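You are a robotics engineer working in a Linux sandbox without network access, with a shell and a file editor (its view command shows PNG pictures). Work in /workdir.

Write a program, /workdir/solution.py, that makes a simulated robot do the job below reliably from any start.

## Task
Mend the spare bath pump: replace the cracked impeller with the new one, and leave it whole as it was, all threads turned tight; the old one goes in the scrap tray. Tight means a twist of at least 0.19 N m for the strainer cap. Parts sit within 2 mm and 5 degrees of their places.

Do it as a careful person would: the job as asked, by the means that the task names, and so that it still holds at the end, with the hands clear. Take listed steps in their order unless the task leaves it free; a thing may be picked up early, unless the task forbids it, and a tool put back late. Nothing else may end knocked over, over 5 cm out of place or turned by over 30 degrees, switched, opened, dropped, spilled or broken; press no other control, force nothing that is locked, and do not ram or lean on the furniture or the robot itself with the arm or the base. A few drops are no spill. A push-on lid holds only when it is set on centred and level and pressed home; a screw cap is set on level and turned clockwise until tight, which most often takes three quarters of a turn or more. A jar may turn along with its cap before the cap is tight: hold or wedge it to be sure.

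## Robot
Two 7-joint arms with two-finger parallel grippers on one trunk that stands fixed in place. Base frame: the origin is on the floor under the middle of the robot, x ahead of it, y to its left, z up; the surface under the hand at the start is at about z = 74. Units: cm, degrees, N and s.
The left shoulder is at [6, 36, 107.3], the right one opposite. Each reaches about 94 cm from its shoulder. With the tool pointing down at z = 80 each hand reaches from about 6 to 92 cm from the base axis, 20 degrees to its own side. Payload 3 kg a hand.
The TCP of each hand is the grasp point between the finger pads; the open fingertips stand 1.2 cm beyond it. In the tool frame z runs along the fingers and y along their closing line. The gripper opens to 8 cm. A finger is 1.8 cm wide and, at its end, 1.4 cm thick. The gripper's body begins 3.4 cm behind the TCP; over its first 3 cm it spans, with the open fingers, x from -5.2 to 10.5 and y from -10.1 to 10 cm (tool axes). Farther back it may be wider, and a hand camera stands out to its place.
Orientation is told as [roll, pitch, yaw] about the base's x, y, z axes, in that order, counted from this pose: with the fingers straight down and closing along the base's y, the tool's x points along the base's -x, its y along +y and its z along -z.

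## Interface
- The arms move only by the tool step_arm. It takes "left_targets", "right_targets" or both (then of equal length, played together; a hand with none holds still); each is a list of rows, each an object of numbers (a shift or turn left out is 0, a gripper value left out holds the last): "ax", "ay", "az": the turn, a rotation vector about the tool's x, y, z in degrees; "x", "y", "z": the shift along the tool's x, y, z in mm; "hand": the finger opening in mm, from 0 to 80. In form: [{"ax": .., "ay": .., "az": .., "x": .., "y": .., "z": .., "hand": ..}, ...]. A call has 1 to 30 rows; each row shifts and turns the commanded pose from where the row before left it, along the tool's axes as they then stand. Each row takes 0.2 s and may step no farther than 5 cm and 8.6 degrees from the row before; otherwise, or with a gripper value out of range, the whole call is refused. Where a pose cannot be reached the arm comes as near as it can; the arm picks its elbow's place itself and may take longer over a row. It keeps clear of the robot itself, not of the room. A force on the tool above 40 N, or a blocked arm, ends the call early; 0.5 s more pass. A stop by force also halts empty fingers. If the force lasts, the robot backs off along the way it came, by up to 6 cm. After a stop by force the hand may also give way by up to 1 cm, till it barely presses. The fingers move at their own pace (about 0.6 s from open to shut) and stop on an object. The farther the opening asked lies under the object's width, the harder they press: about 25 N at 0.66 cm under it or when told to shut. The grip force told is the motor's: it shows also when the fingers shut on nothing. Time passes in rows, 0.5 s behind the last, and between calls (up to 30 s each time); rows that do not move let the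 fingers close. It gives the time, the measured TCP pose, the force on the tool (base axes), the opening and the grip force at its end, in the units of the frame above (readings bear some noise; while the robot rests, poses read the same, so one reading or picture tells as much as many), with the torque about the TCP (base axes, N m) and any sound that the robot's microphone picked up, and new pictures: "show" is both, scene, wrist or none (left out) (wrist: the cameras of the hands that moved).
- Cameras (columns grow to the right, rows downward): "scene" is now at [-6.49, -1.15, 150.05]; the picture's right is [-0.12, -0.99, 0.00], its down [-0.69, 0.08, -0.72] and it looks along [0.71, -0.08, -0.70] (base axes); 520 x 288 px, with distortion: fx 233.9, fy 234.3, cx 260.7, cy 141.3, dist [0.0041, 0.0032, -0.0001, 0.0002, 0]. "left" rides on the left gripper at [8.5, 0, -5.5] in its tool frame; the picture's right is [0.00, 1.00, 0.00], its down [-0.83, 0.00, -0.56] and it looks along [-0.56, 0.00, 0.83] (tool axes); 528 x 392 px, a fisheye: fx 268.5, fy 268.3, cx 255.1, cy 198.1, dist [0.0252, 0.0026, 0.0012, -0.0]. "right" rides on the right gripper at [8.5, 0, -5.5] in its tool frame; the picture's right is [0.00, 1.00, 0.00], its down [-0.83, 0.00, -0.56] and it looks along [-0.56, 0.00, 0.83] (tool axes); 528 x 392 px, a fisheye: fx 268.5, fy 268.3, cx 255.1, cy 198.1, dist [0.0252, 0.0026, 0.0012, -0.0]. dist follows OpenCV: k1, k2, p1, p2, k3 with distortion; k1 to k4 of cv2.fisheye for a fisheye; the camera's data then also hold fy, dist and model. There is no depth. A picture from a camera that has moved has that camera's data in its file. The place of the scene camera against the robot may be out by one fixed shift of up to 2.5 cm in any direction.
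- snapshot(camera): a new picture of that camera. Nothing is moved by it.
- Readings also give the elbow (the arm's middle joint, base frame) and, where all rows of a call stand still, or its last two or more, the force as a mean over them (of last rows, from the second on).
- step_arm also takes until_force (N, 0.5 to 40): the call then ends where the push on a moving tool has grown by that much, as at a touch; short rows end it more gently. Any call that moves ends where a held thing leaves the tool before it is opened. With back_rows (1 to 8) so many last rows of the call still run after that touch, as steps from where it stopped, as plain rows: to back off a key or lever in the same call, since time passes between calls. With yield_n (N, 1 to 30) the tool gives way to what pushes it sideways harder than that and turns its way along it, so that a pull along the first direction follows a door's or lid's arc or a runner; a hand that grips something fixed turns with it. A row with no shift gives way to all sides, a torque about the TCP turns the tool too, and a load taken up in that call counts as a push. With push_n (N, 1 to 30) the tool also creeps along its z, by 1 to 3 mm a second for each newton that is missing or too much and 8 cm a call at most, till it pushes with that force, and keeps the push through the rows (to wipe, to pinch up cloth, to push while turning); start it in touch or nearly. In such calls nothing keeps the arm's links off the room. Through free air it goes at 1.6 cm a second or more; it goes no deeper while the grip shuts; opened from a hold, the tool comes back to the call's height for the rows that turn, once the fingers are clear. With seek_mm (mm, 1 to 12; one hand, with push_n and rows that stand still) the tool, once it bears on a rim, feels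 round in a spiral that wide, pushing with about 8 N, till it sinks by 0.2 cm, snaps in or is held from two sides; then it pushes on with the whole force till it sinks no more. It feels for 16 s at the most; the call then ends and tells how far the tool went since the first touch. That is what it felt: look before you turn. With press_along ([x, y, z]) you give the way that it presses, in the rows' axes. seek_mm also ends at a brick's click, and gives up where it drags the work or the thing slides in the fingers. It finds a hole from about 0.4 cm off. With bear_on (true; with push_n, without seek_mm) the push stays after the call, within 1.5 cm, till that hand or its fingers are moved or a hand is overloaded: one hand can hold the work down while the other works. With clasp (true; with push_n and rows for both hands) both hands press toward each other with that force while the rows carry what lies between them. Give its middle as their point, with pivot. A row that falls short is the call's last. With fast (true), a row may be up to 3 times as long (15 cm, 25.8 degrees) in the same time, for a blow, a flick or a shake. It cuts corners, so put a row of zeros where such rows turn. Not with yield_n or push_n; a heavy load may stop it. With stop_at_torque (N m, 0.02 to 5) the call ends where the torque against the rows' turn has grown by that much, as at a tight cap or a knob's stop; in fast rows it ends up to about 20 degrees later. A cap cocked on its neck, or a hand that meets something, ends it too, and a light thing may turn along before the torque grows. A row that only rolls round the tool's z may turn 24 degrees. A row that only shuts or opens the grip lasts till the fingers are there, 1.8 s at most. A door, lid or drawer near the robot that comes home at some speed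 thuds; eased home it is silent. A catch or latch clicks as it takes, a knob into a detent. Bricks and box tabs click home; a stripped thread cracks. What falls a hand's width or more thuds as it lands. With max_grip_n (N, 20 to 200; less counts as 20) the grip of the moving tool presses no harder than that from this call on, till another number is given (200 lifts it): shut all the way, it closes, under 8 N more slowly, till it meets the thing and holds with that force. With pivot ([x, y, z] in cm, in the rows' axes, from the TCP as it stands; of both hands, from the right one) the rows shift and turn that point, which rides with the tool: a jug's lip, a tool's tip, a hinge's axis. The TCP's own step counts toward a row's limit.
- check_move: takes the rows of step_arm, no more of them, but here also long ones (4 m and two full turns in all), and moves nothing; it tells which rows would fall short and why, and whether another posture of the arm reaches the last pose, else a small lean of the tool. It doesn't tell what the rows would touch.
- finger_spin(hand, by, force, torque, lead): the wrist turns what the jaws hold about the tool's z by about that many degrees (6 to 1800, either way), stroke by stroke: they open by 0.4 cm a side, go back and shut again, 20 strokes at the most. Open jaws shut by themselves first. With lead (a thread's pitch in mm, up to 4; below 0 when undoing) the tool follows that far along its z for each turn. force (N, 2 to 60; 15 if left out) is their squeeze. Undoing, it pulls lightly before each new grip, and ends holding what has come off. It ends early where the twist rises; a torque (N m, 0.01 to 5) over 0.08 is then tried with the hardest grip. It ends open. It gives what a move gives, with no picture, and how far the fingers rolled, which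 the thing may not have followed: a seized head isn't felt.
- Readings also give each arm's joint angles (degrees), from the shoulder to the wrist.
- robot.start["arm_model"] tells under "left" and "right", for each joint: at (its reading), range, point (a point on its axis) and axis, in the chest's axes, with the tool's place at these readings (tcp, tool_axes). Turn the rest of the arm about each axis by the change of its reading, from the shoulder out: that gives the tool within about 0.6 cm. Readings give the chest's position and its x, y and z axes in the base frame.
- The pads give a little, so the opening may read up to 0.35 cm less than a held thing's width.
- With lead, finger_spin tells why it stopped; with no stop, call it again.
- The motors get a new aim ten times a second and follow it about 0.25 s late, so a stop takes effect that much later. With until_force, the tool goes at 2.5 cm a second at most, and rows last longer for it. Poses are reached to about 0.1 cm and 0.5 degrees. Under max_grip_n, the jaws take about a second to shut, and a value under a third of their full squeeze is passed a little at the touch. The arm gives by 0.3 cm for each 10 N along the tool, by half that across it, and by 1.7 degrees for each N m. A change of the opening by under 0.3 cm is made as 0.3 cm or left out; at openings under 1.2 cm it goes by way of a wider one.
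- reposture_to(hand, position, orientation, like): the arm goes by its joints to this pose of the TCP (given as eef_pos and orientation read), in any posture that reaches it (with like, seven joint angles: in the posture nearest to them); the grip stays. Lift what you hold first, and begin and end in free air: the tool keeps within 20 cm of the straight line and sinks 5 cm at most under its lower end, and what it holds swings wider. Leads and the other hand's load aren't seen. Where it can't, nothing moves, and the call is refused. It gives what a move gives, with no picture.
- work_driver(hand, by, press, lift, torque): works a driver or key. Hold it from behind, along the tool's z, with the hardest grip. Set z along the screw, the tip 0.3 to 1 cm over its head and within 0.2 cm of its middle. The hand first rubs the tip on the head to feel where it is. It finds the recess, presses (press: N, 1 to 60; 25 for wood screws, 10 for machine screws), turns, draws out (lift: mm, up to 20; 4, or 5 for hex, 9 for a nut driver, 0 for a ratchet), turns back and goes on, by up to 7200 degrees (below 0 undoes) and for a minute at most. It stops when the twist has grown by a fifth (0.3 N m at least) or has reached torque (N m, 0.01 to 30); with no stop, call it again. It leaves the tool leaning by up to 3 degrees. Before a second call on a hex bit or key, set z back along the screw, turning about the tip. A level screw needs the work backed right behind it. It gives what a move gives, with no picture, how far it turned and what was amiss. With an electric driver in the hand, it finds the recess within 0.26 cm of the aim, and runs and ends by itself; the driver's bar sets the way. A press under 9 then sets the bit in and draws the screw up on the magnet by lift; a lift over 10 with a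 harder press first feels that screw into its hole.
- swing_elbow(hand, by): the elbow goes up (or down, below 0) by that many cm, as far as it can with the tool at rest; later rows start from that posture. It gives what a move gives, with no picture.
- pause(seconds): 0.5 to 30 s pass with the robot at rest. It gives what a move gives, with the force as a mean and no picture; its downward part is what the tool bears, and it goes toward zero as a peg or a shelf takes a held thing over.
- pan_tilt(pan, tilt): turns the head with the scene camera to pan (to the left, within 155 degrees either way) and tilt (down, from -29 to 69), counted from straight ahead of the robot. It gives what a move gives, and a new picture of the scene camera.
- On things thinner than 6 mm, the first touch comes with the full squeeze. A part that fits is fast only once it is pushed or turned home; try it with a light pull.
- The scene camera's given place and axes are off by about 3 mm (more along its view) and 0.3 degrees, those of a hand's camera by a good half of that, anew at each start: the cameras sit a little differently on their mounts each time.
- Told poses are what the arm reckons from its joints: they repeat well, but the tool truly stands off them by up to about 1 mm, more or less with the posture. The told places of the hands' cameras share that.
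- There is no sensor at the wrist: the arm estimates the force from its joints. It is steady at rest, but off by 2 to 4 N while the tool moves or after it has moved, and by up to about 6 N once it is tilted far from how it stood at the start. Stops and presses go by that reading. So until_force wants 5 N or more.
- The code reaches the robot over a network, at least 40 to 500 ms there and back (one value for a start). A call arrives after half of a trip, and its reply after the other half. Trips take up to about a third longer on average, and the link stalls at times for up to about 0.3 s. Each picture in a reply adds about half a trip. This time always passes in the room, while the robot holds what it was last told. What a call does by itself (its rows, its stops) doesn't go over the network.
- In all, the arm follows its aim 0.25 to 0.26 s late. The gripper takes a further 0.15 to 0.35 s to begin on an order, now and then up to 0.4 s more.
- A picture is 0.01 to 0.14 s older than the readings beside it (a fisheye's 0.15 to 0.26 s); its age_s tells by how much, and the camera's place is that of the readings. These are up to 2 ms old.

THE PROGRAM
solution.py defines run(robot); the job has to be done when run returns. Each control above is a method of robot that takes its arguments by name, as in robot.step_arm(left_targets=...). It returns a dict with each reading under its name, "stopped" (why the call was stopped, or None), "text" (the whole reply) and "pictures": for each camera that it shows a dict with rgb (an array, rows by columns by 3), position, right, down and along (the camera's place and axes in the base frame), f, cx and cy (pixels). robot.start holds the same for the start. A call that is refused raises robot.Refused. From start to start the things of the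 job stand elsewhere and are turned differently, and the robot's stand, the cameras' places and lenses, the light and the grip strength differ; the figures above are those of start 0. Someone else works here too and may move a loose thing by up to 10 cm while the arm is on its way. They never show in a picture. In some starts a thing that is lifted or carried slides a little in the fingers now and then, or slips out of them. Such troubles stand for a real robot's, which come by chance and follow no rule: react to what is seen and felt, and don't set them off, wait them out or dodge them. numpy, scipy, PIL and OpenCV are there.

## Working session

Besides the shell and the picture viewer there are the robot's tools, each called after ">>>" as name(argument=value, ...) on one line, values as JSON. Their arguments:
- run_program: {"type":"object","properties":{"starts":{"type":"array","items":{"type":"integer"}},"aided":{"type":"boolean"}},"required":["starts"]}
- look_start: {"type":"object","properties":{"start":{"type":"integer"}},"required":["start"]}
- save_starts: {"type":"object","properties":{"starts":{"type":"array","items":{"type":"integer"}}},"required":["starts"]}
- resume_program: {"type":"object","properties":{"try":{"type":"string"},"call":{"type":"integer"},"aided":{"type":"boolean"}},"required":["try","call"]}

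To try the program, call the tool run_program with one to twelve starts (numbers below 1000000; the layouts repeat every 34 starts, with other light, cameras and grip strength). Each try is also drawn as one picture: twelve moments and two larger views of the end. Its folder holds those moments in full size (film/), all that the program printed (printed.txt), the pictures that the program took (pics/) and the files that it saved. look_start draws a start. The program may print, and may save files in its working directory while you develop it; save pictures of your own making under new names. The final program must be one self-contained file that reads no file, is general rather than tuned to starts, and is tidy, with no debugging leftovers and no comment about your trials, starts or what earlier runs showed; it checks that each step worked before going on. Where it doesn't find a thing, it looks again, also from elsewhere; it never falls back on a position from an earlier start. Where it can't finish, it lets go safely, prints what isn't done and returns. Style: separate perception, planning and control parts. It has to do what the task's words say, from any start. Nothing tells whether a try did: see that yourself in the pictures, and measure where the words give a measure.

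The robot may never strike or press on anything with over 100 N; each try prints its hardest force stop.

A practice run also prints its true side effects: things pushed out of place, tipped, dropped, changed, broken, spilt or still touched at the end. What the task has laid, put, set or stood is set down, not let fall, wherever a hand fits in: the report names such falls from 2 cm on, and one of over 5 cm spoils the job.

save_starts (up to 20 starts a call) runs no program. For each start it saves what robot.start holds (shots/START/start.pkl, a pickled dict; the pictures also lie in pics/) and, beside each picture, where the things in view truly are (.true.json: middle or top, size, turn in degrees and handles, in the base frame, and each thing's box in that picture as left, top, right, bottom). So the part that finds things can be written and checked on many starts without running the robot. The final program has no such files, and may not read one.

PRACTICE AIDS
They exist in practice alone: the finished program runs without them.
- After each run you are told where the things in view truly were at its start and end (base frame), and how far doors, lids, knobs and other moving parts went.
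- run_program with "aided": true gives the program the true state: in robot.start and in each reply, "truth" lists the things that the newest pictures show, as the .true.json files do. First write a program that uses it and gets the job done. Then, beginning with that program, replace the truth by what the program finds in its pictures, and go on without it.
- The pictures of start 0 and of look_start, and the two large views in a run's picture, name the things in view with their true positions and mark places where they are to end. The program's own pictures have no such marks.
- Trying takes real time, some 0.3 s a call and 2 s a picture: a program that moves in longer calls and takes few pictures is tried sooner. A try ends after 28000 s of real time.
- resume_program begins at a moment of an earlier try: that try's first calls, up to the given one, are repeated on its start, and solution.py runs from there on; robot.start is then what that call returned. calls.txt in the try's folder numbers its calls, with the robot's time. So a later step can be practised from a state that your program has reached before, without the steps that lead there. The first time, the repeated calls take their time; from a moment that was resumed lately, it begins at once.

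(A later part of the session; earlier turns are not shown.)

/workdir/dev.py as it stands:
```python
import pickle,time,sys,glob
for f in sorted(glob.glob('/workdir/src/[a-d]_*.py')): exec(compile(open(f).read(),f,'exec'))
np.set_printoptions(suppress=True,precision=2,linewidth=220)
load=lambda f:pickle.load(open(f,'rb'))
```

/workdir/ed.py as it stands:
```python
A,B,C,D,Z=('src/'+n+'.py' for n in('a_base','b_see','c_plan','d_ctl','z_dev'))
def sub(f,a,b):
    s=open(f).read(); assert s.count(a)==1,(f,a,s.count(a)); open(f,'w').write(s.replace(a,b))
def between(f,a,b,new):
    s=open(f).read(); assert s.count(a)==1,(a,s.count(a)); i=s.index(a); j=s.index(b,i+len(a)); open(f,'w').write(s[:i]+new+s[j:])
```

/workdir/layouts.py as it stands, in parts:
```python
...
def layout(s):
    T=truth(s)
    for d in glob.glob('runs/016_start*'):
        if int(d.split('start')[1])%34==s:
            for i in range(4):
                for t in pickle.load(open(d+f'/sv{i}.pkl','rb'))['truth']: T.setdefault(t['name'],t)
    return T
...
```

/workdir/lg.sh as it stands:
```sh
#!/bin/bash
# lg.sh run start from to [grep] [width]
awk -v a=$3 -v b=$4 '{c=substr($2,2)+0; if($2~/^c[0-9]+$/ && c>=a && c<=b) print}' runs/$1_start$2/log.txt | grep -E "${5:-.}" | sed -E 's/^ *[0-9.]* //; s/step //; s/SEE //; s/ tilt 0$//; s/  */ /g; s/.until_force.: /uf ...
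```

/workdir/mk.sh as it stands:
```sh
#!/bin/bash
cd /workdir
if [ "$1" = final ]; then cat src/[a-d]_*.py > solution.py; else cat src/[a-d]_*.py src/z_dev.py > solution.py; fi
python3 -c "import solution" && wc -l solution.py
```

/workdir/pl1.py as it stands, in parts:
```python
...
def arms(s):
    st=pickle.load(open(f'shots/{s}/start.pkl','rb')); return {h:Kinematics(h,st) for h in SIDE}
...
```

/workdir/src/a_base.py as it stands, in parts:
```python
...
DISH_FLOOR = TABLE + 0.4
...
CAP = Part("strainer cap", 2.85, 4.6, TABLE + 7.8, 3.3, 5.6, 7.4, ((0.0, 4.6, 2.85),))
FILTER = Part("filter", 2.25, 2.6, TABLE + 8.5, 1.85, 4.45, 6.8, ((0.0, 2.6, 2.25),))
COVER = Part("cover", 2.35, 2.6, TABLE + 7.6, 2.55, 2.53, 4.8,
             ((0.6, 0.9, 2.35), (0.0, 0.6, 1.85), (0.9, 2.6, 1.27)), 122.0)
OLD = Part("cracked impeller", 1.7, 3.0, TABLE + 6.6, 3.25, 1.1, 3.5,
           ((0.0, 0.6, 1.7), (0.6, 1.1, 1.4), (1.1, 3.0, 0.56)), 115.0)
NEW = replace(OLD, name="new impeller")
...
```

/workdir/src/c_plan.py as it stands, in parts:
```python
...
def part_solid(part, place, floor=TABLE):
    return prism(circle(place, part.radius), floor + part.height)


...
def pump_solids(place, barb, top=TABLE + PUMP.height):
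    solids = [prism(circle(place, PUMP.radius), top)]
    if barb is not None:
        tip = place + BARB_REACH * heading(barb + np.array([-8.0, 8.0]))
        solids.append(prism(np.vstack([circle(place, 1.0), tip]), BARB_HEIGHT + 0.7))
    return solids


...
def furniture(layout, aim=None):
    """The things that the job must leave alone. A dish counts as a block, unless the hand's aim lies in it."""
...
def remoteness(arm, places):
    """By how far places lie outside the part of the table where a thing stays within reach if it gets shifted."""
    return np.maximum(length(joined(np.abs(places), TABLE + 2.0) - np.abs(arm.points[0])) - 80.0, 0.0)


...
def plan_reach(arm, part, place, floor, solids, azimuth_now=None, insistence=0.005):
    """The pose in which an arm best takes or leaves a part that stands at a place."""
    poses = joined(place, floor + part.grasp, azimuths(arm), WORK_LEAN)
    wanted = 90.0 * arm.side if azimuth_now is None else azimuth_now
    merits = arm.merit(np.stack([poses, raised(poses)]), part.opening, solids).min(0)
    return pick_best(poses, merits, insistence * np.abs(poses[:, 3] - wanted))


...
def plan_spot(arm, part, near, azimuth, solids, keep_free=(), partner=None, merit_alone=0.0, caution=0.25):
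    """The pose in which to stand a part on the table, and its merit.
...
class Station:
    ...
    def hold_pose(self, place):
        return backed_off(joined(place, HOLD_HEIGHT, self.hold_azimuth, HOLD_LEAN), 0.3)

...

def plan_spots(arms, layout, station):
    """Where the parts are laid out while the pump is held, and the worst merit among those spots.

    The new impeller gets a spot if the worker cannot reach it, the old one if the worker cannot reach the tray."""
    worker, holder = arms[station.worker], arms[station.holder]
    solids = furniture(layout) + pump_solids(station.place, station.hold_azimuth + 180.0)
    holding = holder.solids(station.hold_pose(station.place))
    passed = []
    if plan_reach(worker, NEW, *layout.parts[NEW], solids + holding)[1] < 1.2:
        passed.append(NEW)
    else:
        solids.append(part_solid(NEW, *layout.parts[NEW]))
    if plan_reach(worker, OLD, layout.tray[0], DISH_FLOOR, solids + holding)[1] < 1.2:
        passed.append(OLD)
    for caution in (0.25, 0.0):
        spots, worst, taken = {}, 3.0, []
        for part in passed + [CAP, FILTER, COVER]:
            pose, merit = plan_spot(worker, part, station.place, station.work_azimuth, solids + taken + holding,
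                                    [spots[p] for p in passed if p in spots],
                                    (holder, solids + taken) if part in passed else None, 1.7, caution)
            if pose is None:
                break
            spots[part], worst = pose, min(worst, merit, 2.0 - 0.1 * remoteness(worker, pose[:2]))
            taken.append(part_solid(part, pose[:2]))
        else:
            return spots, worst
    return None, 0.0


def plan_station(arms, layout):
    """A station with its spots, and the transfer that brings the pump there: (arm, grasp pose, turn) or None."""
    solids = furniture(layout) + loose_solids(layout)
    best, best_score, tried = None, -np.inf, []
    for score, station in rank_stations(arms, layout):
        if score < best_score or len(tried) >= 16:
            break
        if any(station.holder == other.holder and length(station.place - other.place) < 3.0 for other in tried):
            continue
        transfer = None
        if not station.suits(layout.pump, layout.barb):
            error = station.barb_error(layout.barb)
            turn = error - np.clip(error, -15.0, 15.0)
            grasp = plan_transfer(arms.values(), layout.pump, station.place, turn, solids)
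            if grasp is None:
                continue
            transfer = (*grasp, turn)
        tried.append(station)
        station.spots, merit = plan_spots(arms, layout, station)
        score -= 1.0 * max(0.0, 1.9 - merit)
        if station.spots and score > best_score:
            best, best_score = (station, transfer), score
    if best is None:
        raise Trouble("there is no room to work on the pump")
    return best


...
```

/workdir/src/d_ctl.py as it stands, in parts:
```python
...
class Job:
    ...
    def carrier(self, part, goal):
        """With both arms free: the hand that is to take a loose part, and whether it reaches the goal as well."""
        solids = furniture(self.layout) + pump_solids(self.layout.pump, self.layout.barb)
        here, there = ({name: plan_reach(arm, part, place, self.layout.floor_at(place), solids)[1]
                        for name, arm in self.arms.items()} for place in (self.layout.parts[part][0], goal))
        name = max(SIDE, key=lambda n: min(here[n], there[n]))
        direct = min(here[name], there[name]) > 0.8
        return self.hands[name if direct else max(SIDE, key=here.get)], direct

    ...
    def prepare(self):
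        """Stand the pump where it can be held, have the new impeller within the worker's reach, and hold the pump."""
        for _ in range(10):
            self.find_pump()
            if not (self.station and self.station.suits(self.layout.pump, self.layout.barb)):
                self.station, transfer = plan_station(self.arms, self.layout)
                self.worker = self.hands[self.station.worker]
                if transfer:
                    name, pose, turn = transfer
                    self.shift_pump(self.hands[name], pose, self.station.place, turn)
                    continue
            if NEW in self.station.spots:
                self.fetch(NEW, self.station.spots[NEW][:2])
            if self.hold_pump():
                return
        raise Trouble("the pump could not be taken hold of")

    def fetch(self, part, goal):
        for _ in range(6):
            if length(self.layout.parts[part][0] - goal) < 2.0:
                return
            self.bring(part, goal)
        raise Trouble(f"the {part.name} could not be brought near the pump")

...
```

>>> run_program(starts=[18,20,24,25,26,29,30,31,32,33,13,21], aided=true)

```text
start 18: the program ran to its end; ended at 641 s after 380 calls; force stops 0; side effects: none; picture: runs/035_start18/film.png
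truly, at the start (base frame, cm): spare bath pump middle [80.1, 9.0, 78.1], turned 84.0 degrees; new impeller middle [72.4, 24.0, 75.9], turned 120.0 degrees; pump filter middle [81.1, 8.9, 83.8], turned 84.0 degrees; strainer cap middle [81.1, 8.9, 83.3], turned 84.0 degrees; pump scrap top [65.0, -25.3, 74.4], turned 95.0 degrees; spare bath pump leaflet middle [39.1, -5.1, 87.3], turned 85.0 degrees; yellow t-shirt middle [42.2, 36.6, 77.2], its own corners (two of the hem, then the upper outer ends) [[50.1, 37.0, 74.1], [42.9, 36.2, 74.1], [37.3, 46.4, 74.1], [47.7, 28.9, 74.1]], the middle of its top edge [33.8, 38.8, 74.5], 20% lying open; scrap tray middle [65.0, -25.3, 74.8], turned 95.0 degrees; spares dish middle [72.4, 24.0, 74.8], turned 120.0 degrees; blue shorts middle [43.1, -44.6, 77.4], its own corners (two of the hem, then the upper outer ends) [[47.7, -45.6, 74.1], [46.8, -32.7, 74.1], [36.4, -32.8, 74.5], [33.8, -47.6, 74.2]], the middle of its top edge [41.1, -37.0, 74.1], 18% lying open
truly, at the end (base frame, cm): spare bath pump middle [80.2, 8.9, 78.1], turned 87.0 degrees; pump filter middle [81.2, 8.7, 83.8], turned 83.0 degrees; strainer cap middle [81.2, 8.8, 83.3], turned 92.0 degrees; cracked impeller middle [65.1, -25.7, 75.9], turned 29.0 degrees; pump scrap top [65.0, -25.3, 74.4], turned 95.0 degrees; blue shorts middle [43.1, -44.6, 77.4], its own corners (two of the hem, then the upper outer ends) [[47.7, -45.6, 74.1], [46.8, -32.7, 74.1], [36.4, -32.8, 74.5], [33.8, -47.6, 74.2]], the middle of its top edge [41.1, -37.0, 74.1], 18% lying open; yellow t-shirt middle [42.2, 36.6, 77.2], its own corners (two of the hem, then the upper outer ends) [[50.1, 37.0, 74.1], [42.9, 36.2, 74.1], [37.3, 46.4, 74.1], [47.7, 28.9, 74.1]],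 the middle of its top edge [33.8, 38.8, 74.5], 20% lying open; scrap tray middle [65.0, -25.3, 74.8], turned 95.0 degrees
the cap is home and bore a twist of 0.54 N m
The pump is mended.
t=641 real=1767

start 20: the program ran to its end; ended at 698 s after 390 calls; force stops 0; side effects: none; picture: runs/035_start20/film.png
truly, at the start (base frame, cm): spare bath pump middle [65.1, 8.4, 78.1], turned 137.0 degrees; new impeller middle [64.1, 29.3, 75.9], turned 56.0 degrees; pump filter middle [65.9, 9.1, 83.8], turned 137.0 degrees; strainer cap middle [65.9, 9.1, 83.3], turned 137.0 degrees; pump scrap top [70.1, -22.3, 74.4], turned 114.0 degrees; spares dish middle [64.1, 29.3, 74.8], turned 56.0 degrees; yellow t-shirt middle [42.2, 41.6, 77.2], its own corners (two of the hem, then the upper outer ends) [[50.1, 42.0, 74.1], [42.9, 41.2, 74.1], [37.3, 51.4, 74.1], [47.7, 33.9, 74.1]], the middle of its top edge [33.8, 43.8, 74.5], 20% lying open; scrap tray middle [70.1, -22.3, 74.8], turned 114.0 degrees; spare bath pump leaflet middle [40.7, 2.3, 87.3], turned 90.0 degrees
truly, at the end (base frame, cm): spare bath pump middle [65.1, 8.5, 78.1], turned 137.0 degrees; pump filter middle [65.9, 9.3, 83.8], turned 138.0 degrees; strainer cap middle [65.8, 9.2, 83.3], turned 139.0 degrees; cracked impeller middle [70.1, -22.0, 75.9], turned -122.0 degrees; pump scrap top [70.1, -22.3, 74.4], turned 114.0 degrees; blue shorts middle [43.1, -39.6, 77.4], its own corners (two of the hem, then the upper outer ends) [[47.7, -40.6, 74.1], [46.8, -27.6, 74.1], [36.4, -27.7, 74.5], [33.8, -42.6, 74.2]], the middle of its top edge [41.1, -32.0, 74.1], 18% lying open; yellow t-shirt middle [42.2, 41.6, 77.2], its own corners (two of the hem, then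 the upper outer ends) [[50.1, 42.0, 74.1], [42.9, 41.2, 74.1], [37.3, 51.4, 74.1], [47.7, 33.9, 74.1]], the middle of its top edge [33.8, 43.8, 74.5], 20% lying open; spares dish middle [64.1, 29.3, 74.8], turned 56.0 degrees
the cap is home and bore a twist of 0.41 N m
The pump is mended.
t=698 real=1885

start 24: the program ran to its end; ended at 829 s after 416 calls; force stops 0; side effects: none; picture: runs/035_start24/film.png
truly, at the start (base frame, cm): spare bath pump middle [66.6, 5.7, 78.1], turned 136.0 degrees; new impeller middle [67.9, 21.5, 75.9], turned 78.0 degrees; pump filter middle [67.3, 6.4, 83.8], turned 136.0 degrees; strainer cap middle [67.3, 6.4, 83.3], turned 136.0 degrees; pump scrap top [68.7, -24.0, 74.4], turned 105.0 degrees; spare bath pump leaflet middle [35.4, -1.5, 87.3], turned 92.0 degrees; spares dish middle [67.9, 21.5, 74.8], turned 78.0 degrees; blue shorts middle [43.1, -44.6, 77.4], its own corners (two of the hem, then the upper outer ends) [[47.7, -45.6, 74.1], [46.8, -32.7, 74.1], [36.4, -32.8, 74.5], [33.8, -47.6, 74.2]], the middle of its top edge [41.1, -37.0, 74.1], 18% lying open; yellow t-shirt middle [42.2, 36.6, 77.2], its own corners (two of the hem, then the upper outer ends) [[50.1, 37.0, 74.1], [42.9, 36.2, 74.1], [37.3, 46.4, 74.1], [47.7, 28.9, 74.1]], the middle of its top edge [33.8, 38.8, 74.5], 20% lying open; scrap tray middle [68.7, -24.0, 74.8], turned 105.0 degrees
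truly, at the end (base frame, cm): spare bath pump middle [66.5, 5.8, 78.1], turned 136.0 degrees; pump filter middle [67.2, 6.7, 83.8], turned 138.0 degrees; strainer cap middle [67.2, 6.6, 83.3], turned -167.0 degrees; cracked impeller middle [69.0, -24.0, 75.9], turned -61.0 degrees; pump scrap top [68.7, -24.0, 74.4], turned 105.0 degrees; blue shorts middle [43.1, -44.6, 77.4], its own corners (two of the hem, then the upper outer ends) [[47.7, -45.6, 74.1], [46.8, -32.7, 74.1], [36.4, -32.8, 74.5], [33.8, -47.6, 74.2]], the middle of its top edge [41.1, -37.0, 74.1], 18% lying open; yellow t-shirt middle [42.2, 36.6, 77.2], its own corners (two of the hem, then the upper outer ends) [[50.1, 37.0, 74.1], [42.9, 36.2, 74.1], [37.3, 46.4, 74.1], [47.7, 28.9, 74.1]], the middle of its top edge [33.8, 38.8, 74.5], 20% lying open; scrap tray middle [68.7, -24.0, 74.8], turned 105.0 degrees; spares dish middle [67.9, 21.5, 74.8], turned 78.0 degrees
the cap is home and bore a twist of 0.48 N m
The pump is mended.
t=829 real=2192

start 25: the program ran to its end; ended at 609 s after 387 calls; force stops 0; side effects: none; picture: runs/035_start25/film.png
truly, at the start (base frame, cm): spare bath pump middle [61.1, 9.7, 78.1], turned 134.0 degrees; new impeller middle [62.9, 37.5, 75.9], turned 95.0 degrees; pump cover middle [61.8, 10.4, 82.9], turned 134.0 degrees; pump filter middle [61.8, 10.4, 83.8], turned 134.0 degrees; strainer cap middle [61.8, 10.4, 83.3], turned 134.0 degrees; pump scrap top [66.4, -12.2, 74.4], turned 97.0 degrees; scrap tray middle [66.4, -12.2, 74.8], turned 97.0 degrees; yellow t-shirt middle [42.2, 46.6, 77.2], its own corners (two of the hem, then the upper outer ends) [[50.1, 47.0, 74.1], [42.9, 46.2, 74.1], [37.3, 56.4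, 74.1], [47.7, 38.9, 74.1]], the middle of its top edge [33.8, 48.8, 74.5], 20% lying open; spares dish middle [62.9, 37.5, 74.8], turned 95.0 degrees; blue shorts middle [43.1, -34.6, 77.4], its own corners (two of the hem, then the upper outer ends) [[47.7, -35.6, 74.1], [46.8, -22.6, 74.1], [36.4, -22.7, 74.5], [33.8, -37.6, 74.2]], the middle of its top edge [41.1, -27.0, 74.1], 18% lying open; spare bath pump leaflet middle [38.7, 8.4, 87.3], turned 88.0 degrees
truly, at the end (base frame, cm): spare bath pump middle [61.1, 9.9, 78.1], turned 134.0 degrees; pump filter middle [61.9, 10.6, 83.8], turned 134.0 degrees; strainer cap middle [61.9, 10.6, 83.3], turned 147.0 degrees; cracked impeller middle [66.2, -12.5, 75.9], turned -135.0 degrees; pump scrap top [66.4, -12.2, 74.4], turned 97.0 degrees; blue shorts middle [43.1, -34.6, 77.4], its own corners (two of the hem, then the upper outer ends) [[47.7, -35.6, 74.1], [46.8, -22.6, 74.1], [36.4, -22.7, 74.5], [33.8, -37.6, 74.2]], the middle of its top edge [41.1, -27.0, 74.1], 18% lying open; yellow t-shirt middle [42.2, 46.6, 77.2], its own corners (two of the hem, then the upper outer ends) [[50.1, 47.0, 74.1], [42.9, 46.2, 74.1], [37.3, 56.4, 74.1], [47.7, 38.9, 74.1]], the middle of its top edge [33.8, 48.8, 74.5], 20% lying open; spares dish middle [62.9, 37.5, 74.8], turned 95.0 degrees
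the cap is home and bore a twist of 0.43 N m
The pump is mended.
t=609 real=1654

start 26: the program ran to its end; ended at 686 s after 401 calls; force stops 0; side effects: none; picture: runs/035_start26/film.png
truly, at the start (base frame, cm): spare bath pump middle [47.5, 11.5, 78.1], turned -102.0 degrees; new impeller middle [65.5, -19.8, 75.9], turned -68.0 degrees; pump cover middle [46.5, 11.7, 82.9], turned -102.0 degrees; pump filter middle [46.5, 11.7, 83.8], turned -102.0 degrees; strainer cap middle [46.5, 11.7, 83.3], turned -102.0 degrees; pump scrap top [64.6, 28.4, 74.4], turned -112.0 degrees; spares dish middle [65.5, -19.8, 74.8], turned -68.0 degrees; scrap tray middle [64.6, 28.4, 74.8], turned -112.0 degrees
truly, at the end (base frame, cm): spare bath pump middle [47.5, 11.7, 78.1], turned -100.0 degrees; pump cover middle [46.4, 11.8, 82.9], turned -103.0 degrees; pump filter middle [46.4, 11.8, 83.8], turned -99.0 degrees; strainer cap middle [46.4, 11.8, 83.3], turned -41.0 degrees; cracked impeller middle [64.8, 28.3, 75.9], turned -153.0 degrees; pump scrap top [64.6, 28.4, 74.4], turned -112.0 degrees; scrap tray middle [64.6, 28.4, 74.8], turned -112.0 degrees; spares dish middle [65.5, -19.8, 74.8], turned -68.0 degrees
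the cap is home and bore a twist of 0.59 N m
The pump is mended.
t=686 real=1858

start 29: the program ran to its end; ended at 199 s after 153 calls; force stops 0; side effects: none; picture: runs/035_start29/film.png
truly, at the start (base frame, cm): spare bath pump middle [68.6, 2.3, 78.1], turned 80.0 degrees; new impeller middle [77.2, 25.9, 75.9], turned 106.0 degrees; pump filter middle [69.7, 2.1, 83.8], turned 80.0 degrees; strainer cap middle [69.7, 2.1, 83.3], turned 80.0 degrees; pump scrap top [71.2, -17.8, 74.4], turned 85.0 degrees; yellow t-shirt middle [47.2, 41.6, 77.2], its own corners (two of the hem, then the upper outer ends) [[55.1, 42.0, 74.1], [47.9, 41.2, 74.1], [42.3, 51.4, 74.1], [52.7, 33.9, 74.1]], the middle of its top edge [38.8, 43.8, 74.5], 20% lying open; scrap tray middle [71.2, -17.8, 74.8], turned 85.0 degrees; spare bath pump leaflet middle [44.6, 1.4, 87.3], turned 78.0 degrees; blue shorts middle [48.1, -39.6, 77.4], its own corners (two of the hem, then the upper outer ends) [[52.7, -40.6, 74.1], [51.8, -27.7, 74.1], [41.4, -27.8, 74.5], [38.8, -42.6, 74.2]], the middle of its top edge [46.1, -32.0, 74.1], 18% lying open; spares dish middle [77.2, 25.9, 74.8], turned 106.0 degrees
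truly, at the end (base frame, cm): spare bath pump middle [69.1, 0.8, 78.1], turned 161.0 degrees; new impeller middle [60.7, -12.1, 75.5], turned 108.0 degrees; pump filter middle [69.5, 1.7, 83.8], turned 161.0 degrees; strainer cap middle [69.5, 1.8, 83.3], turned 161.0 degrees; pump scrap top [71.2, -17.8, 74.4], turned 85.0 degrees; blue shorts middle [48.1, -39.6, 77.4], its own corners (two of the hem, then the upper outer ends) [[52.7, -40.6, 74.1], [51.8, -27.7, 74.1], [41.4, -27.8, 74.5], [38.8, -42.6, 74.2]], the middle of its top edge [46.1, -32.0, 74.1], 18% lying open; yellow t-shirt middle [47.2, 41.6, 77.2], its own corners (two of the hem, then the upper outer ends) [[55.1, 42.0, 74.1], [47.9, 41.2, 74.1], [42.3, 51.4, 74.1], [52.7, 33.9, 74.1]], the middle of its top edge [38.8, 43.8, 74.5], 20% lying open
Stopped, because the new impeller could not be brought near the pump. Not done: take hold of the pump; take the cracked impeller out; fit the new impeller, the cover and the filter; turn the strainer cap tight; leave the cracked impeller in the scrap tray and the pump in its place.
t=199 real=280

start 30: the program ran to its end; ended at 694 s after 411 calls; force stops 0; side effects: none; picture: runs/035_start30/film.png
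truly, at the start (base frame, cm): spare bath pump middle [72.2, -4.8, 78.1], turned 145.0 degrees; new impeller middle [76.7, 14.9, 75.9], turned 65.0 degrees; pump filter middle [72.8, -4.0, 83.8], turned 145.0 degrees; strainer cap middle [72.8, -4.0, 83.3], turned 145.0 degrees; pump scrap top [73.0, -29.8, 74.4], turned 69.0 degrees; yellow t-shirt middle [47.2, 31.6, 77.2], its own corners (two of the hem, then the upper outer ends) [[55.1, 32.0, 74.1], [47.9, 31.2, 74.1], [42.3, 41.4, 74.1], [52.7, 23.9, 74.1]], the middle of its top edge [38.8, 33.8, 74.5], 20% lying open; spare bath pump leaflet middle [41.4, -8.5, 87.3], turned 92.0 degrees; spares dish middle [76.7, 14.9, 74.8], turned 65.0 degrees; scrap tray middle [73.0, -29.8, 74.8], turned 69.0 degrees; blue shorts middle [48.2, -49.6, 77.4], its own corners (two of the hem, then the upper outer ends) [[52.7, -50.6, 74.1], [51.8, -37.6, 74.1], [41.4, -37.7, 74.5], [38.8, -52.6, 74.2]], the middle of its top edge [46.1, -42.0, 74.1], 18% lying open
truly, at the end (base frame, cm): spare bath pump middle [72.1, -4.9, 78.1], turned 146.0 degrees; pump filter middle [72.8, -4.1, 83.8], turned 146.0 degrees; strainer cap middle [72.7, -4.1, 83.3], turned -155.0 degrees; cracked impeller middle [72.8, -30.0, 75.9], turned -151.0 degrees; pump scrap top [73.0, -29.8, 74.4], turned 69.0 degrees; yellow t-shirt middle [47.2, 31.6, 77.2], its own corners (two of the hem, then the upper outer ends) [[55.1, 32.0, 74.1], [47.9, 31.2, 74.1], [42.3, 41.4, 74.1], [52.7, 23.9, 74.1]], the middle of its top edge [38.8, 33.8, 74.5], 20% lying open; blue shorts middle [48.2, -49.6, 77.4], its own corners (two of the hem, then the upper outer ends) [[52.7, -50.6, 74.1], [51.8, -37.6, 74.1], [41.4, -37.7, 74.5], [38.8, -52.6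, 74.2]], the middle of its top edge [46.1, -42.0, 74.1], 18% lying open; scrap tray middle [73.0, -29.8, 74.8], turned 69.0 degrees; spare bath pump leaflet middle [41.4, -8.5, 87.3], turned 92.0 degrees
the cap is home and bore a twist of 0.60 N m
The pump is mended.
t=694 real=1867

start 31: the program ran to its end; ended at 691 s after 396 calls; force stops 0; side effects: none; picture: runs/035_start31/film.png
truly, at the start (base frame, cm): spare bath pump middle [69.6, 3.0, 78.1], turned 73.0 degrees; new impeller middle [70.3, 23.9, 75.9], turned 106.0 degrees; pump filter middle [70.6, 2.6, 83.8], turned 73.0 degrees; strainer cap middle [70.6, 2.6, 83.3], turned 73.0 degrees; pump scrap top [64.9, -23.1, 74.4], turned 64.0 degrees; scrap tray middle [64.9, -23.1, 74.8], turned 64.0 degrees; spare bath pump leaflet middle [38.4, -2.2, 87.3], turned 97.0 degrees; yellow t-shirt middle [42.2, 36.6, 77.2], its own corners (two of the hem, then the upper outer ends) [[50.1, 37.0, 74.1], [42.9, 36.2, 74.1], [37.3, 46.4, 74.1], [47.7, 28.9, 74.1]], the middle of its top edge [33.8, 38.8, 74.5], 20% lying open; spares dish middle [70.3, 23.9, 74.8], turned 106.0 degrees; blue shorts middle [43.2, -44.6, 77.4], its own corners (two of the hem, then the upper outer ends) [[47.7, -45.6, 74.1], [46.8, -32.6, 74.1], [36.4, -32.7, 74.5], [33.8, -47.6, 74.2]], the middle of its top edge [41.1, -37.0, 74.1], 18% lying open
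truly, at the end (base frame, cm): spare bath pump middle [69.6, 3.0, 78.1], turned 76.0 degrees; pump filter middle [70.6, 2.8, 83.8], turned 89.0 degrees; strainer cap middle [70.6, 2.8, 83.3], turned 75.0 degrees; cracked impeller middle [64.9, -23.2, 75.9], turned -66.0 degrees; pump scrap top [64.9, -23.1, 74.4], turned 64.0 degrees; blue shorts middle [43.2, -44.6, 77.4], its own corners (two of the hem, then the upper outer ends) [[47.7, -45.6, 74.1], [46.8, -32.6, 74.1], [36.4, -32.7, 74.5], [33.8, -47.6, 74.2]], the middle of its top edge [41.1, -37.0, 74.1], 18% lying open; yellow t-shirt middle [42.2, 36.6, 77.2], its own corners (two of the hem, then the upper outer ends) [[50.1, 37.0, 74.1], [42.9, 36.2, 74.1], [37.3, 46.4, 74.1], [47.7, 28.9, 74.1]], the middle of its top edge [33.8, 38.8, 74.5], 20% lying open; scrap tray middle [64.9, -23.1, 74.8], turned 64.0 degrees; spares dish middle [70.3, 23.9, 74.8], turned 106.0 degrees
the cap is home and bore a twist of 0.54 N m
The pump is mended.
t=690 real=1982

start 32: the program ran to its end; ended at 714 s after 410 calls; force stops 0; side effects: none; picture: runs/035_start32/film.png
truly, at the start (base frame, cm): spare bath pump middle [75.2, -2.1, 78.1], turned 121.0 degrees; new impeller middle [70.7, 16.8, 75.9], turned 75.0 degrees; pump filter middle [76.1, -1.5, 83.8], turned 121.0 degrees; strainer cap middle [76.1, -1.5, 83.3], turned 121.0 degrees; pump scrap top [67.5, -35.4, 74.4], turned 71.0 degrees; scrap tray middle [67.5, -35.4, 74.8], turned 71.0 degrees; blue shorts middle [48.1, -49.6, 77.4], its own corners (two of the hem, then the upper outer ends) [[52.7, -50.6, 74.1], [51.8, -37.7, 74.1], [41.4, -37.8, 74.5], [38.8, -52.6, 74.2]], the middle of its top edge [46.1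, -42.0, 74.1], 18% lying open; spare bath pump leaflet middle [45.3, -10.3, 87.3], turned 97.0 degrees; spares dish middle [70.7, 16.8, 74.8], turned 75.0 degrees; yellow t-shirt middle [47.2, 31.6, 77.2], its own corners (two of the hem, then the upper outer ends) [[55.1, 32.0, 74.1], [47.9, 31.2, 74.1], [42.3, 41.4, 74.1], [52.7, 23.9, 74.1]], the middle of its top edge [38.8, 33.8, 74.5], 20% lying open
truly, at the end (base frame, cm): spare bath pump middle [75.3, -2.1, 78.1], turned 121.0 degrees; pump filter middle [76.3, -1.5, 83.8], turned 130.0 degrees; strainer cap middle [76.2, -1.5, 83.3], turned 178.0 degrees; cracked impeller middle [67.3, -35.7, 75.9], turned -150.0 degrees; pump scrap top [67.5, -35.4, 74.4], turned 71.0 degrees; yellow t-shirt middle [47.2, 31.6, 77.2], its own corners (two of the hem, then the upper outer ends) [[55.1, 32.0, 74.1], [47.9, 31.2, 74.1], [42.3, 41.4, 74.1], [52.7, 23.9, 74.1]], the middle of its top edge [38.8, 33.8, 74.5], 20% lying open; blue shorts middle [48.1, -49.6, 77.4], its own corners (two of the hem, then the upper outer ends) [[52.7, -50.6, 74.1], [51.8, -37.7, 74.1], [41.4, -37.8, 74.5], [38.8, -52.6, 74.2]], the middle of its top edge [46.1, -42.0, 74.1], 18% lying open; scrap tray middle [67.5, -35.4, 74.8], turned 71.0 degrees; spare bath pump leaflet middle [45.3, -10.3, 87.3], turned 97.0 degrees
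the cap is home and bore a twist of 0.44 N m
The pump is mended.
t=714 real=1926

start 33: the program ran to its end; ended at 556 s after 361 calls; force stops 0; side effects: none; picture: runs/035_start33/film.png
truly, at the start (base frame, cm): spare bath pump middle [61.4, 4.6, 78.1], turned -133.0 degrees; new impeller middle [70.0, -19.8, 75.9], turned -96.0 degrees; pump cover middle [60.6, 5.4, 82.9], turned -133.0 degrees; pump filter middle [60.6, 5.4, 83.8], turned -133.0 degrees; strainer cap middle [60.6, 5.4, 83.3], turned -133.0 degrees; pump scrap top [63.8, 22.2, 74.4], turned -81.0 degrees; scrap tray middle [63.8, 22.2, 74.8], turned -81.0 degrees; spares dish middle [70.0, -19.8, 74.8], turned -96.0 degrees
truly, at the end (base frame, cm): spare bath pump middle [61.2, 4.4, 78.1], turned -137.0 degrees; pump cover middle [60.4, 5.1, 82.9], turned -137.0 degrees; pump filter middle [60.4, 5.1, 83.8], turned -136.0 degrees; strainer cap middle [60.4, 5.2, 83.3], turned -135.0 degrees; cracked impeller middle [63.6, 22.4, 75.9], turned -69.0 degrees; pump scrap top [63.8, 22.2, 74.4], turned -81.0 degrees; scrap tray middle [63.8, 22.2, 74.8], turned -81.0 degrees
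the cap is home and bore a twist of 0.70 N m
The pump is mended.
t=556 real=1607

start 13: the program ran to its end; ended at 698 s after 399 calls; force stops 0; side effects: none; picture: runs/035_start13/film.png
truly, at the start (base frame, cm): spare bath pump middle [73.0, -0.4, 78.1], turned 24.0 degrees; new impeller middle [66.0, 21.9, 75.9], turned 92.0 degrees; pump filter middle [73.4, -1.3, 83.8], turned 24.0 degrees; strainer cap middle [73.4, -1.3, 83.3], turned 24.0 degrees; pump scrap top [65.5, -34.0, 74.4], turned 98.0 degrees; spare bath pump leaflet middle [39.6, -7.7, 87.3], turned 92.0 degrees; yellow t-shirt middle [42.2, 31.6, 77.2], its own corners (two of the hem, then the upper outer ends) [[50.1, 32.0, 74.1], [42.9, 31.2, 74.1], [37.3, 41.4, 74.1], [47.7, 23.9, 74.1]], the middle of its top edge [33.8, 33.8, 74.5], 20% lying open; spares dish middle [66.0, 21.9, 74.8], turned 92.0 degrees; scrap tray middle [65.5, -34.0, 74.8], turned 98.0 degrees
truly, at the end (base frame, cm): spare bath pump middle [73.1, -0.5, 78.1], turned 25.0 degrees; pump filter middle [73.5, -1.5, 83.8], turned 28.0 degrees; strainer cap middle [73.5, -1.4, 83.3], turned 34.0 degrees; cracked impeller middle [65.2, -34.4, 75.9], turned -103.0 degrees; pump scrap top [65.5, -34.0, 74.4], turned 98.0 degrees; yellow t-shirt middle [42.2, 31.6, 77.2], its own corners (two of the hem, then the upper outer ends) [[50.1, 32.0, 74.1], [42.9, 31.2, 74.1], [37.3, 41.4, 74.1], [47.7, 23.9, 74.1]], the middle of its top edge [33.8, 33.8, 74.5], 20% lying open; blue shorts middle [43.1, -49.6, 77.4], its own corners (two of the hem, then the upper outer ends) [[47.7, -50.6, 74.1], [46.8, -37.7, 74.1], [36.4, -37.8, 74.5], [33.8, -52.6, 74.2]], the middle of its top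 edge [41.1, -42.0, 74.1], 18% lying open; scrap tray middle [65.5, -34.0, 74.8], turned 98.0 degrees; spares dish middle [66.0, 21.9, 74.8], turned 92.0 degrees
the cap is home and bore a twist of 0.43 N m
The pump is mended.
t=698 real=1812

start 21: the program ran to its end; ended at 643 s after 416 calls; force stops 0; side effects: none; picture: runs/035_start21/film.png
truly, at the start (base frame, cm): spare bath pump middle [81.1, -19.2, 78.1], turned 70.0 degrees; new impeller middle [76.1, 16.6, 75.9], turned 66.0 degrees; pump filter middle [82.1, -19.5, 83.8], turned 70.0 degrees; strainer cap middle [82.1, -19.5, 83.3], turned 70.0 degrees; pump scrap top [73.2, -40.6, 74.4], turned 115.0 degrees; spare bath pump leaflet middle [49.4, -13.0, 87.3], turned 79.0 degrees; yellow t-shirt middle [52.2, 26.6, 77.2], its own corners (two of the hem, then the upper outer ends) [[60.1, 27.0, 74.1], [52.9, 26.2, 74.1], [47.3, 36.4, 74.1], [57.7, 18.9, 74.1]], the middle of its top edge [43.8, 28.8, 74.5], 20% lying open; blue shorts middle [53.2, -54.5, 77.4], its own corners (two of the hem, then the upper outer ends) [[57.7, -55.6, 74.1], [56.8, -42.6, 74.1], [46.4, -42.7, 74.5], [43.8, -57.5, 74.2]], the middle of its top edge [51.1, -47.0, 74.1], 18% lying open; spares dish middle [76.1, 16.6, 74.8], turned 66.0 degrees
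truly, at the end (base frame, cm): spare bath pump middle [81.4, -19.4, 78.1], turned 71.0 degrees; pump cover middle [82.5, -19.7, 82.9], turned 64.0 degrees; pump filter middle [82.4, -19.7, 83.8], turned 63.0 degrees; strainer cap middle [82.4, -19.7, 83.3], turned 134.0 degrees; cracked impeller middle [73.1, -40.5, 75.9], turned 148.0 degrees; pump scrap top [73.2, -40.6, 74.4], turned 115.0 degrees; yellow t-shirt middle [52.2, 26.6, 77.2], its own corners (two of the hem, then the upper outer ends) [[60.1, 27.0, 74.1], [52.9, 26.2, 74.1], [47.3, 36.4, 74.1], [57.7, 18.9, 74.1]], the middle of its top edge [43.8, 28.8, 74.5], 20% lying open; blue shorts middle [53.2, -54.5, 77.4], its own corners (two of the hem, then the upper outer ends) [[57.7, -55.6, 74.1], [56.8, -42.6, 74.1], [46.4, -42.7, 74.5], [43.8, -57.5, 74.2]], the middle of its top edge [51.1, -47.0, 74.1], 18% lying open; spare bath pump leaflet middle [49.4, -13.0, 87.3], turned 79.0 degrees; scrap tray middle [73.2, -40.6, 74.8], turned 115.0 degrees
the cap is home and bore a twist of 0.42 N m
The pump is mended.
t=643 real=1747
```

```bash
cd /workdir && ./lg.sh 035 29 0 160 'CALC plan_st|fetch' 420 | grep -vE 'repo|travel|lift' | sed 's/the force on the tool.*//; s/prepare.fetch.bring.//; s/ F \[.*\] Tz [^w]*/ /' | head -40
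```

```text
c23 CALC plan_station (Station(holder='left', place=([69.83, 1.98]), hold_azimuth=(90.0), work_azimuth=(-75.0), spots={Part(name='new impeller', radius=1.7, height=3.0, seat=80.6, grasp=3.25, width=1.1, opening=3.5, drums=((0.0, 0.6, 1.7), (0.6, 1.1, 1.4), (1.1, 3.0, 0.56)), side_tilt=115.0): ([63.83, -4.02, 77.25, -90. , 32. ]), Part(name='strainer cap', radius=2.85, height=4.6, seat=81.8, grasp=3.3, width=5.6, open
c39 l take:new 1 35.0 [72.89, 5.0, 94.85] w 3.46 0.2 
c42 v011 take/spot:new new foot 74.40 [77.34 25.93] fit 0.53 off [0.54 0.33] err [0.14 0.03] [74.4, 77.4]
c43 l take/grasp:new 1 [77.33, 25.95, 83.15] w 3.46 0.0 
c44 l take/grasp:new 11 {uf8.0} [77.27, 25.97, 77.61] w 3.46 0.2 
c45 v012 take/grasp/in_jaws:new new foot 74.40 [77.36 25.95] fit 0.41 off [0.02 0.03] err [0.16 0.05] [74.4, 77.4]
c46 l take/grasp:new 1 0.0 [77.27, 25.97, 77.63] w 1.06 35.2 
c54 l pass_on/stand/lower:new 12 {uf5.0} [60.59, -11.99, 77.23] w 1.06 35.4 STOP row 12 
c55 l pass_on/stand:new 1 35.0 [60.59, -11.99, 77.23] w 3.46 0.1 
c56 l pass_on/stand:new 2 [60.59, -11.99, 82.67] w 3.46 0.0 
c57 v013 pass_on/stand/spot:new new foot 74.00 [60.63 -12.06] fit 0.38 off [0.03 -0.06] err [0.03 0.04] [74.0, 77.0]
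c60 r take:new 1 35.0 [52.0, -40.01, 112.03] w 3.46 0.1 
c63 v014 take/spot:new new foot 74.00 [60.46 -11.93] fit 0.44 off [-0.17 0.14] err [-0.14 0.17] [74.0, 77.0]
c64 r take/grasp:new 1 [60.44, -11.93, 82.76] w 3.46 0.0 
c65 r take/grasp:new 11 {uf8.0} [60.46, -11.92, 77.24] w 3.46 0.0 
c66 v015 take/grasp/in_jaws:new new foot 74.00 [60.46 -11.93] fit 0.00 off [0. 0.] err [3.46 8.17] [74.0, 77.0]
c67 r take/grasp:new 2 [60.42, -11.98, 82.74] w 3.46 0.0 
c70 ANY v016 take/find/search/make_out:new [56.82 -20.05] fit 0.40 0.0 [] true [57.0, -20.1, 75.5] 0
c73 ANY v017 take/find/search/make_out:new [56.86 -20. ] fit 0.53 0.0 [] true [57.0, -20.1, 75.5] 0
c76 v018 take/spot:new new foot 74.00 [56.86 -19.97] fit 0.38 off [-0. 0.03] err [-0.14 0.13] [74.0, 77.0]
c77 r take/grasp:new 1 [56.88, -20.0, 82.77] w 3.46 0.1 
c78 r take/grasp:new 11 {uf8.0} [56.84, -19.96, 77.3] w 3.46 0.0 
c79 v019 take/grasp/in_jaws:new new foot 74.00 [56.9 -19.96] fit 0.31 off [0.05 0.01] err [-0.1 0.14] [74.0, 77.0]
c80 r take/grasp:new 1 0.0 [56.84, -19.96, 77.3] w 1.06 35.0 
c84 r pass_on/stand/lower:new 12 {uf5.0} [60.57, -11.96, 77.29] w 1.06 35.4 STOP row 12 
c85 r pass_on/stand:new 1 35.0 [60.57, -11.96, 77.29] w 3.46 0.0 
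c86 r pass_on/stand:new 2 [60.61, -12.02, 82.7] w 3.46 0.2 
c87 v020 pass_on/stand/spot:new new foot 74.00 [60.42 -11.87] fit 0.48 off [-0.18 0.13] err [-0.28 0.13] [74.0, 77.0]
c92 v021 take/spot:new new foot 74.00 [60.88 -12.02] fit 0.43 off [0.45 -0.14] err [0.18 -0.02] [74.0, 77.0]
c93 l take/grasp:new 1 [60.84, -12.03, 82.65] w 3.46 0.1 
c94 l take/grasp:new 11 {uf8.0} [60.87, -12.04, 77.22] w 3.46 0.1 
c95 v022 take/grasp/in_jaws:new new foot 74.00 [60.89 -11.97] fit 0.33 off [0.01 0.05] err [0.19 0.03] [74.0, 77.0]
c96 l take/grasp:new 1 0.0 [60.87, -12.03, 77.22] w 1.06 34.6 
c100 l pass_on/stand/lower:new 12 {uf5.0} [60.6, -12.0, 77.24] w 1.06 34.9 STOP row 12 
c101 l pass_on/stand:new 1 35.0 [60.6, -12.01, 77.23] w 3.46 0.1 
c102 l pass_on/stand:new 2 [60.59, -12.0, 82.63] w 3.46 0.1 
c103 v023 pass_on/stand/spot:new new foot 74.00 [60.76 -12.1 ] fit 0.39 off [0.16 -0.1 ] err [0.16 0. ] [74.0, 77.0]
c108 v024 take/spot:new new foot 74.00 [60.48 -11.96] fit 0.39 off [-0.28 0.14] err [-0.12 0.14] [74.0, 77.0]
c109 r take/grasp:new 1 [60.52, -11.97, 82.81] w 3.46 0.1 
c110 r take/grasp:new 11 {uf8.0} [60.49, -11.9, 77.28] w 3.46 0.2 
```

```bash
cd /workdir && cat > /tmp/p6.py <<'EOF'
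from ed import *
between(C,'def plan_spots(arms','def plan_station(','''def plan_spots(arms, layout, station, barb):
    """Where the parts are laid out while the pump is held, and the worst merit among those spots.

    The new impeller gets a spot if the worker cannot reach it, the old one if the worker cannot reach the tray."""
    worker, holder = arms[station.worker], arms[station.holder]
    solids = furniture(layout) + pump_solids(station.place, barb)
    holding = holder.solids(station.hold_pose(station.place))
    passed, visits = [], []
    for part, where in ((NEW, layout.parts[NEW]), (OLD, (layout.tray[0], DISH_FLOOR))):
        pose, merit = plan_reach(worker, part, *where, solids + holding)
        if merit < 1.2:
            passed.append(part)
        else:
            visits.append(pose)
    if NEW not in passed:
        solids.append(part_solid(NEW, *layout.parts[NEW]))
    for caution in (0.25, 0.0):
        spots, worst, taken = {}, 3.0, []
        for part in passed + [CAP, FILTER, COVER]:
            pose, merit = plan_spot(worker, part, station.place, station.work_azimuth, solids + taken + holding,
                                    visits + [spots[p] for p in passed if p in spots],
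                                    (holder, solids + taken) if part in passed else None, 1.7, caution)
            if pose is None:
                break
            spots[part], worst = pose, min(worst, merit, 2.0 - 0.1 * remoteness(worker, pose[:2]))
            taken.append(part_solid(part, pose[:2]))
        else:
            return spots, worst
    return None, 0.0


''')
sub(C,'''        transfer = None
        if not station.suits''','''        transfer, turn = None, 0.0
        if not station.suits''')
sub(C,"plan_spots(arms, layout, station)\n        score -= 1.0 * max(","plan_spots(arms, layout, station, layout.barb + turn)\n        score -= max(")
sub(D,"        direct = min(here[name], there[name]) > 0.8\n","        direct = all(merits[name] >= min(0.8, max(merits.values())) for merits in (here, there))\n")
sub(D,'''            if NEW in self.station.spots:
                self.fetch(NEW, self.station.spots[NEW][:2])
''','''            station = self.station = replace(self.station, place=self.layout.pump)
            station.spots = plan_spots(self.arms, self.layout, station, self.layout.barb)[0] or station.spots
            if NEW in station.spots:
                self.fetch(NEW, station.spots[NEW][:2])
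''')
EOF
python3 /tmp/p6.py; ./mk.sh; cat pl2.py; cat pl1.py | head -30
```

```text
1957 solution.py
from dev import *
from pl1 import true_layout
for n in sys.argv[1:]:
    S=load(f'shots/{n}/start.pkl'); L=true_layout(int(n)); A={h:Kinematics(h,S) for h in SIDE}; t=time.time()
    s,tr=plan_station(A,L); d=lambda p:length(joined(np.abs(p[:2]),76.)-np.abs(A['left'].points[0]))
    print(n,s.holder[0],s.place.round(),'%.0f'%d(s.place),'mv %.0f'%length(s.place-L.pump),[(p.name[:3],int(d(q)),int(length(q[:2]-s.place))) for p,q in s.spots.items()],'%.1fs'%(time.time()-t),flush=True)
from dev import *
from layouts import layout
np.set_printoptions(suppress=True,precision=1,linewidth=200)
def true_layout(s):
    T=layout(s); L=Layout()
    c=lambda n:np.array(T[n]['centre'][:2])
    L.pump=c('strainer cap'); L.barb=T['spare bath pump']['yaw']+90
    L.dish=(c('spares dish'),T['spares dish']['yaw']); L.tray=(c('scrap tray'),T['scrap tray']['yaw'])
    n='spare bath pump leaflet'
    if n in T: f=T[n]['yaw']-90; L.leaflet=(c(n)+9.65*heading(f),f)
    else: L.leaflet=(np.array([L.dish[0][0]+12,0.]),180.)
    for n,r in (('blue shorts',15),('yellow t-shirt',12)):
        if n in T: L.heaps.append(circle(c(n),r,10))
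    L.parts={NEW:(c('spares dish'),DISH_FLOOR)}
    return L
def arms(s):
    st=pickle.load(open(f'shots/{s}/start.pkl','rb')); return {h:Kinematics(h,st) for h in SIDE}
if __name__=='__main__':
  for s in map(int,sys.argv[1:]):
    L=true_layout(s); K=arms(s); t0=time.time()
    try: st,tf=plan_station(K,L)
    except Trouble as e: print(s,e); continue
    out='%2d %s>%s H%s A%4d W%4d tf %s %.0fs'%(s,L.pump,st.place,st.holder[0],st.hold_azimuth,st.work_azimuth,tf and (tf[0][0],tf[1][3:].tolist(),int(tf[2])),time.time()-t0)
    for p,pose in st.spots.items(): out+=' %s(%d,%d,%d)'%(p.name[:3],*(pose[:2]-st.place),pose[3])
    W,H=K[st.worker],K[st.holder]; S=furniture(L); hp=st.hold_pose(st.place)
    out+=' m%.1f H%.1f W%.1f'%(plan_spots(K,L,st)[1],H.merit(np.stack([hp,backed_off(hp)]),8,S).min(),W.merit(joined(st.place,84.3,st.work_azimuth+np.array([-30,30]),32),8,S).min())
    t0=time.time(); r=plan_route(H,rest_pose(H.name),raised(backed_off(hp),14),8,S+pump_solids(st.place,st.hold_azimuth+180)); out+=' r%d %.1fs'%(len(r),time.time()-t0)
    print(out,flush=True)
```

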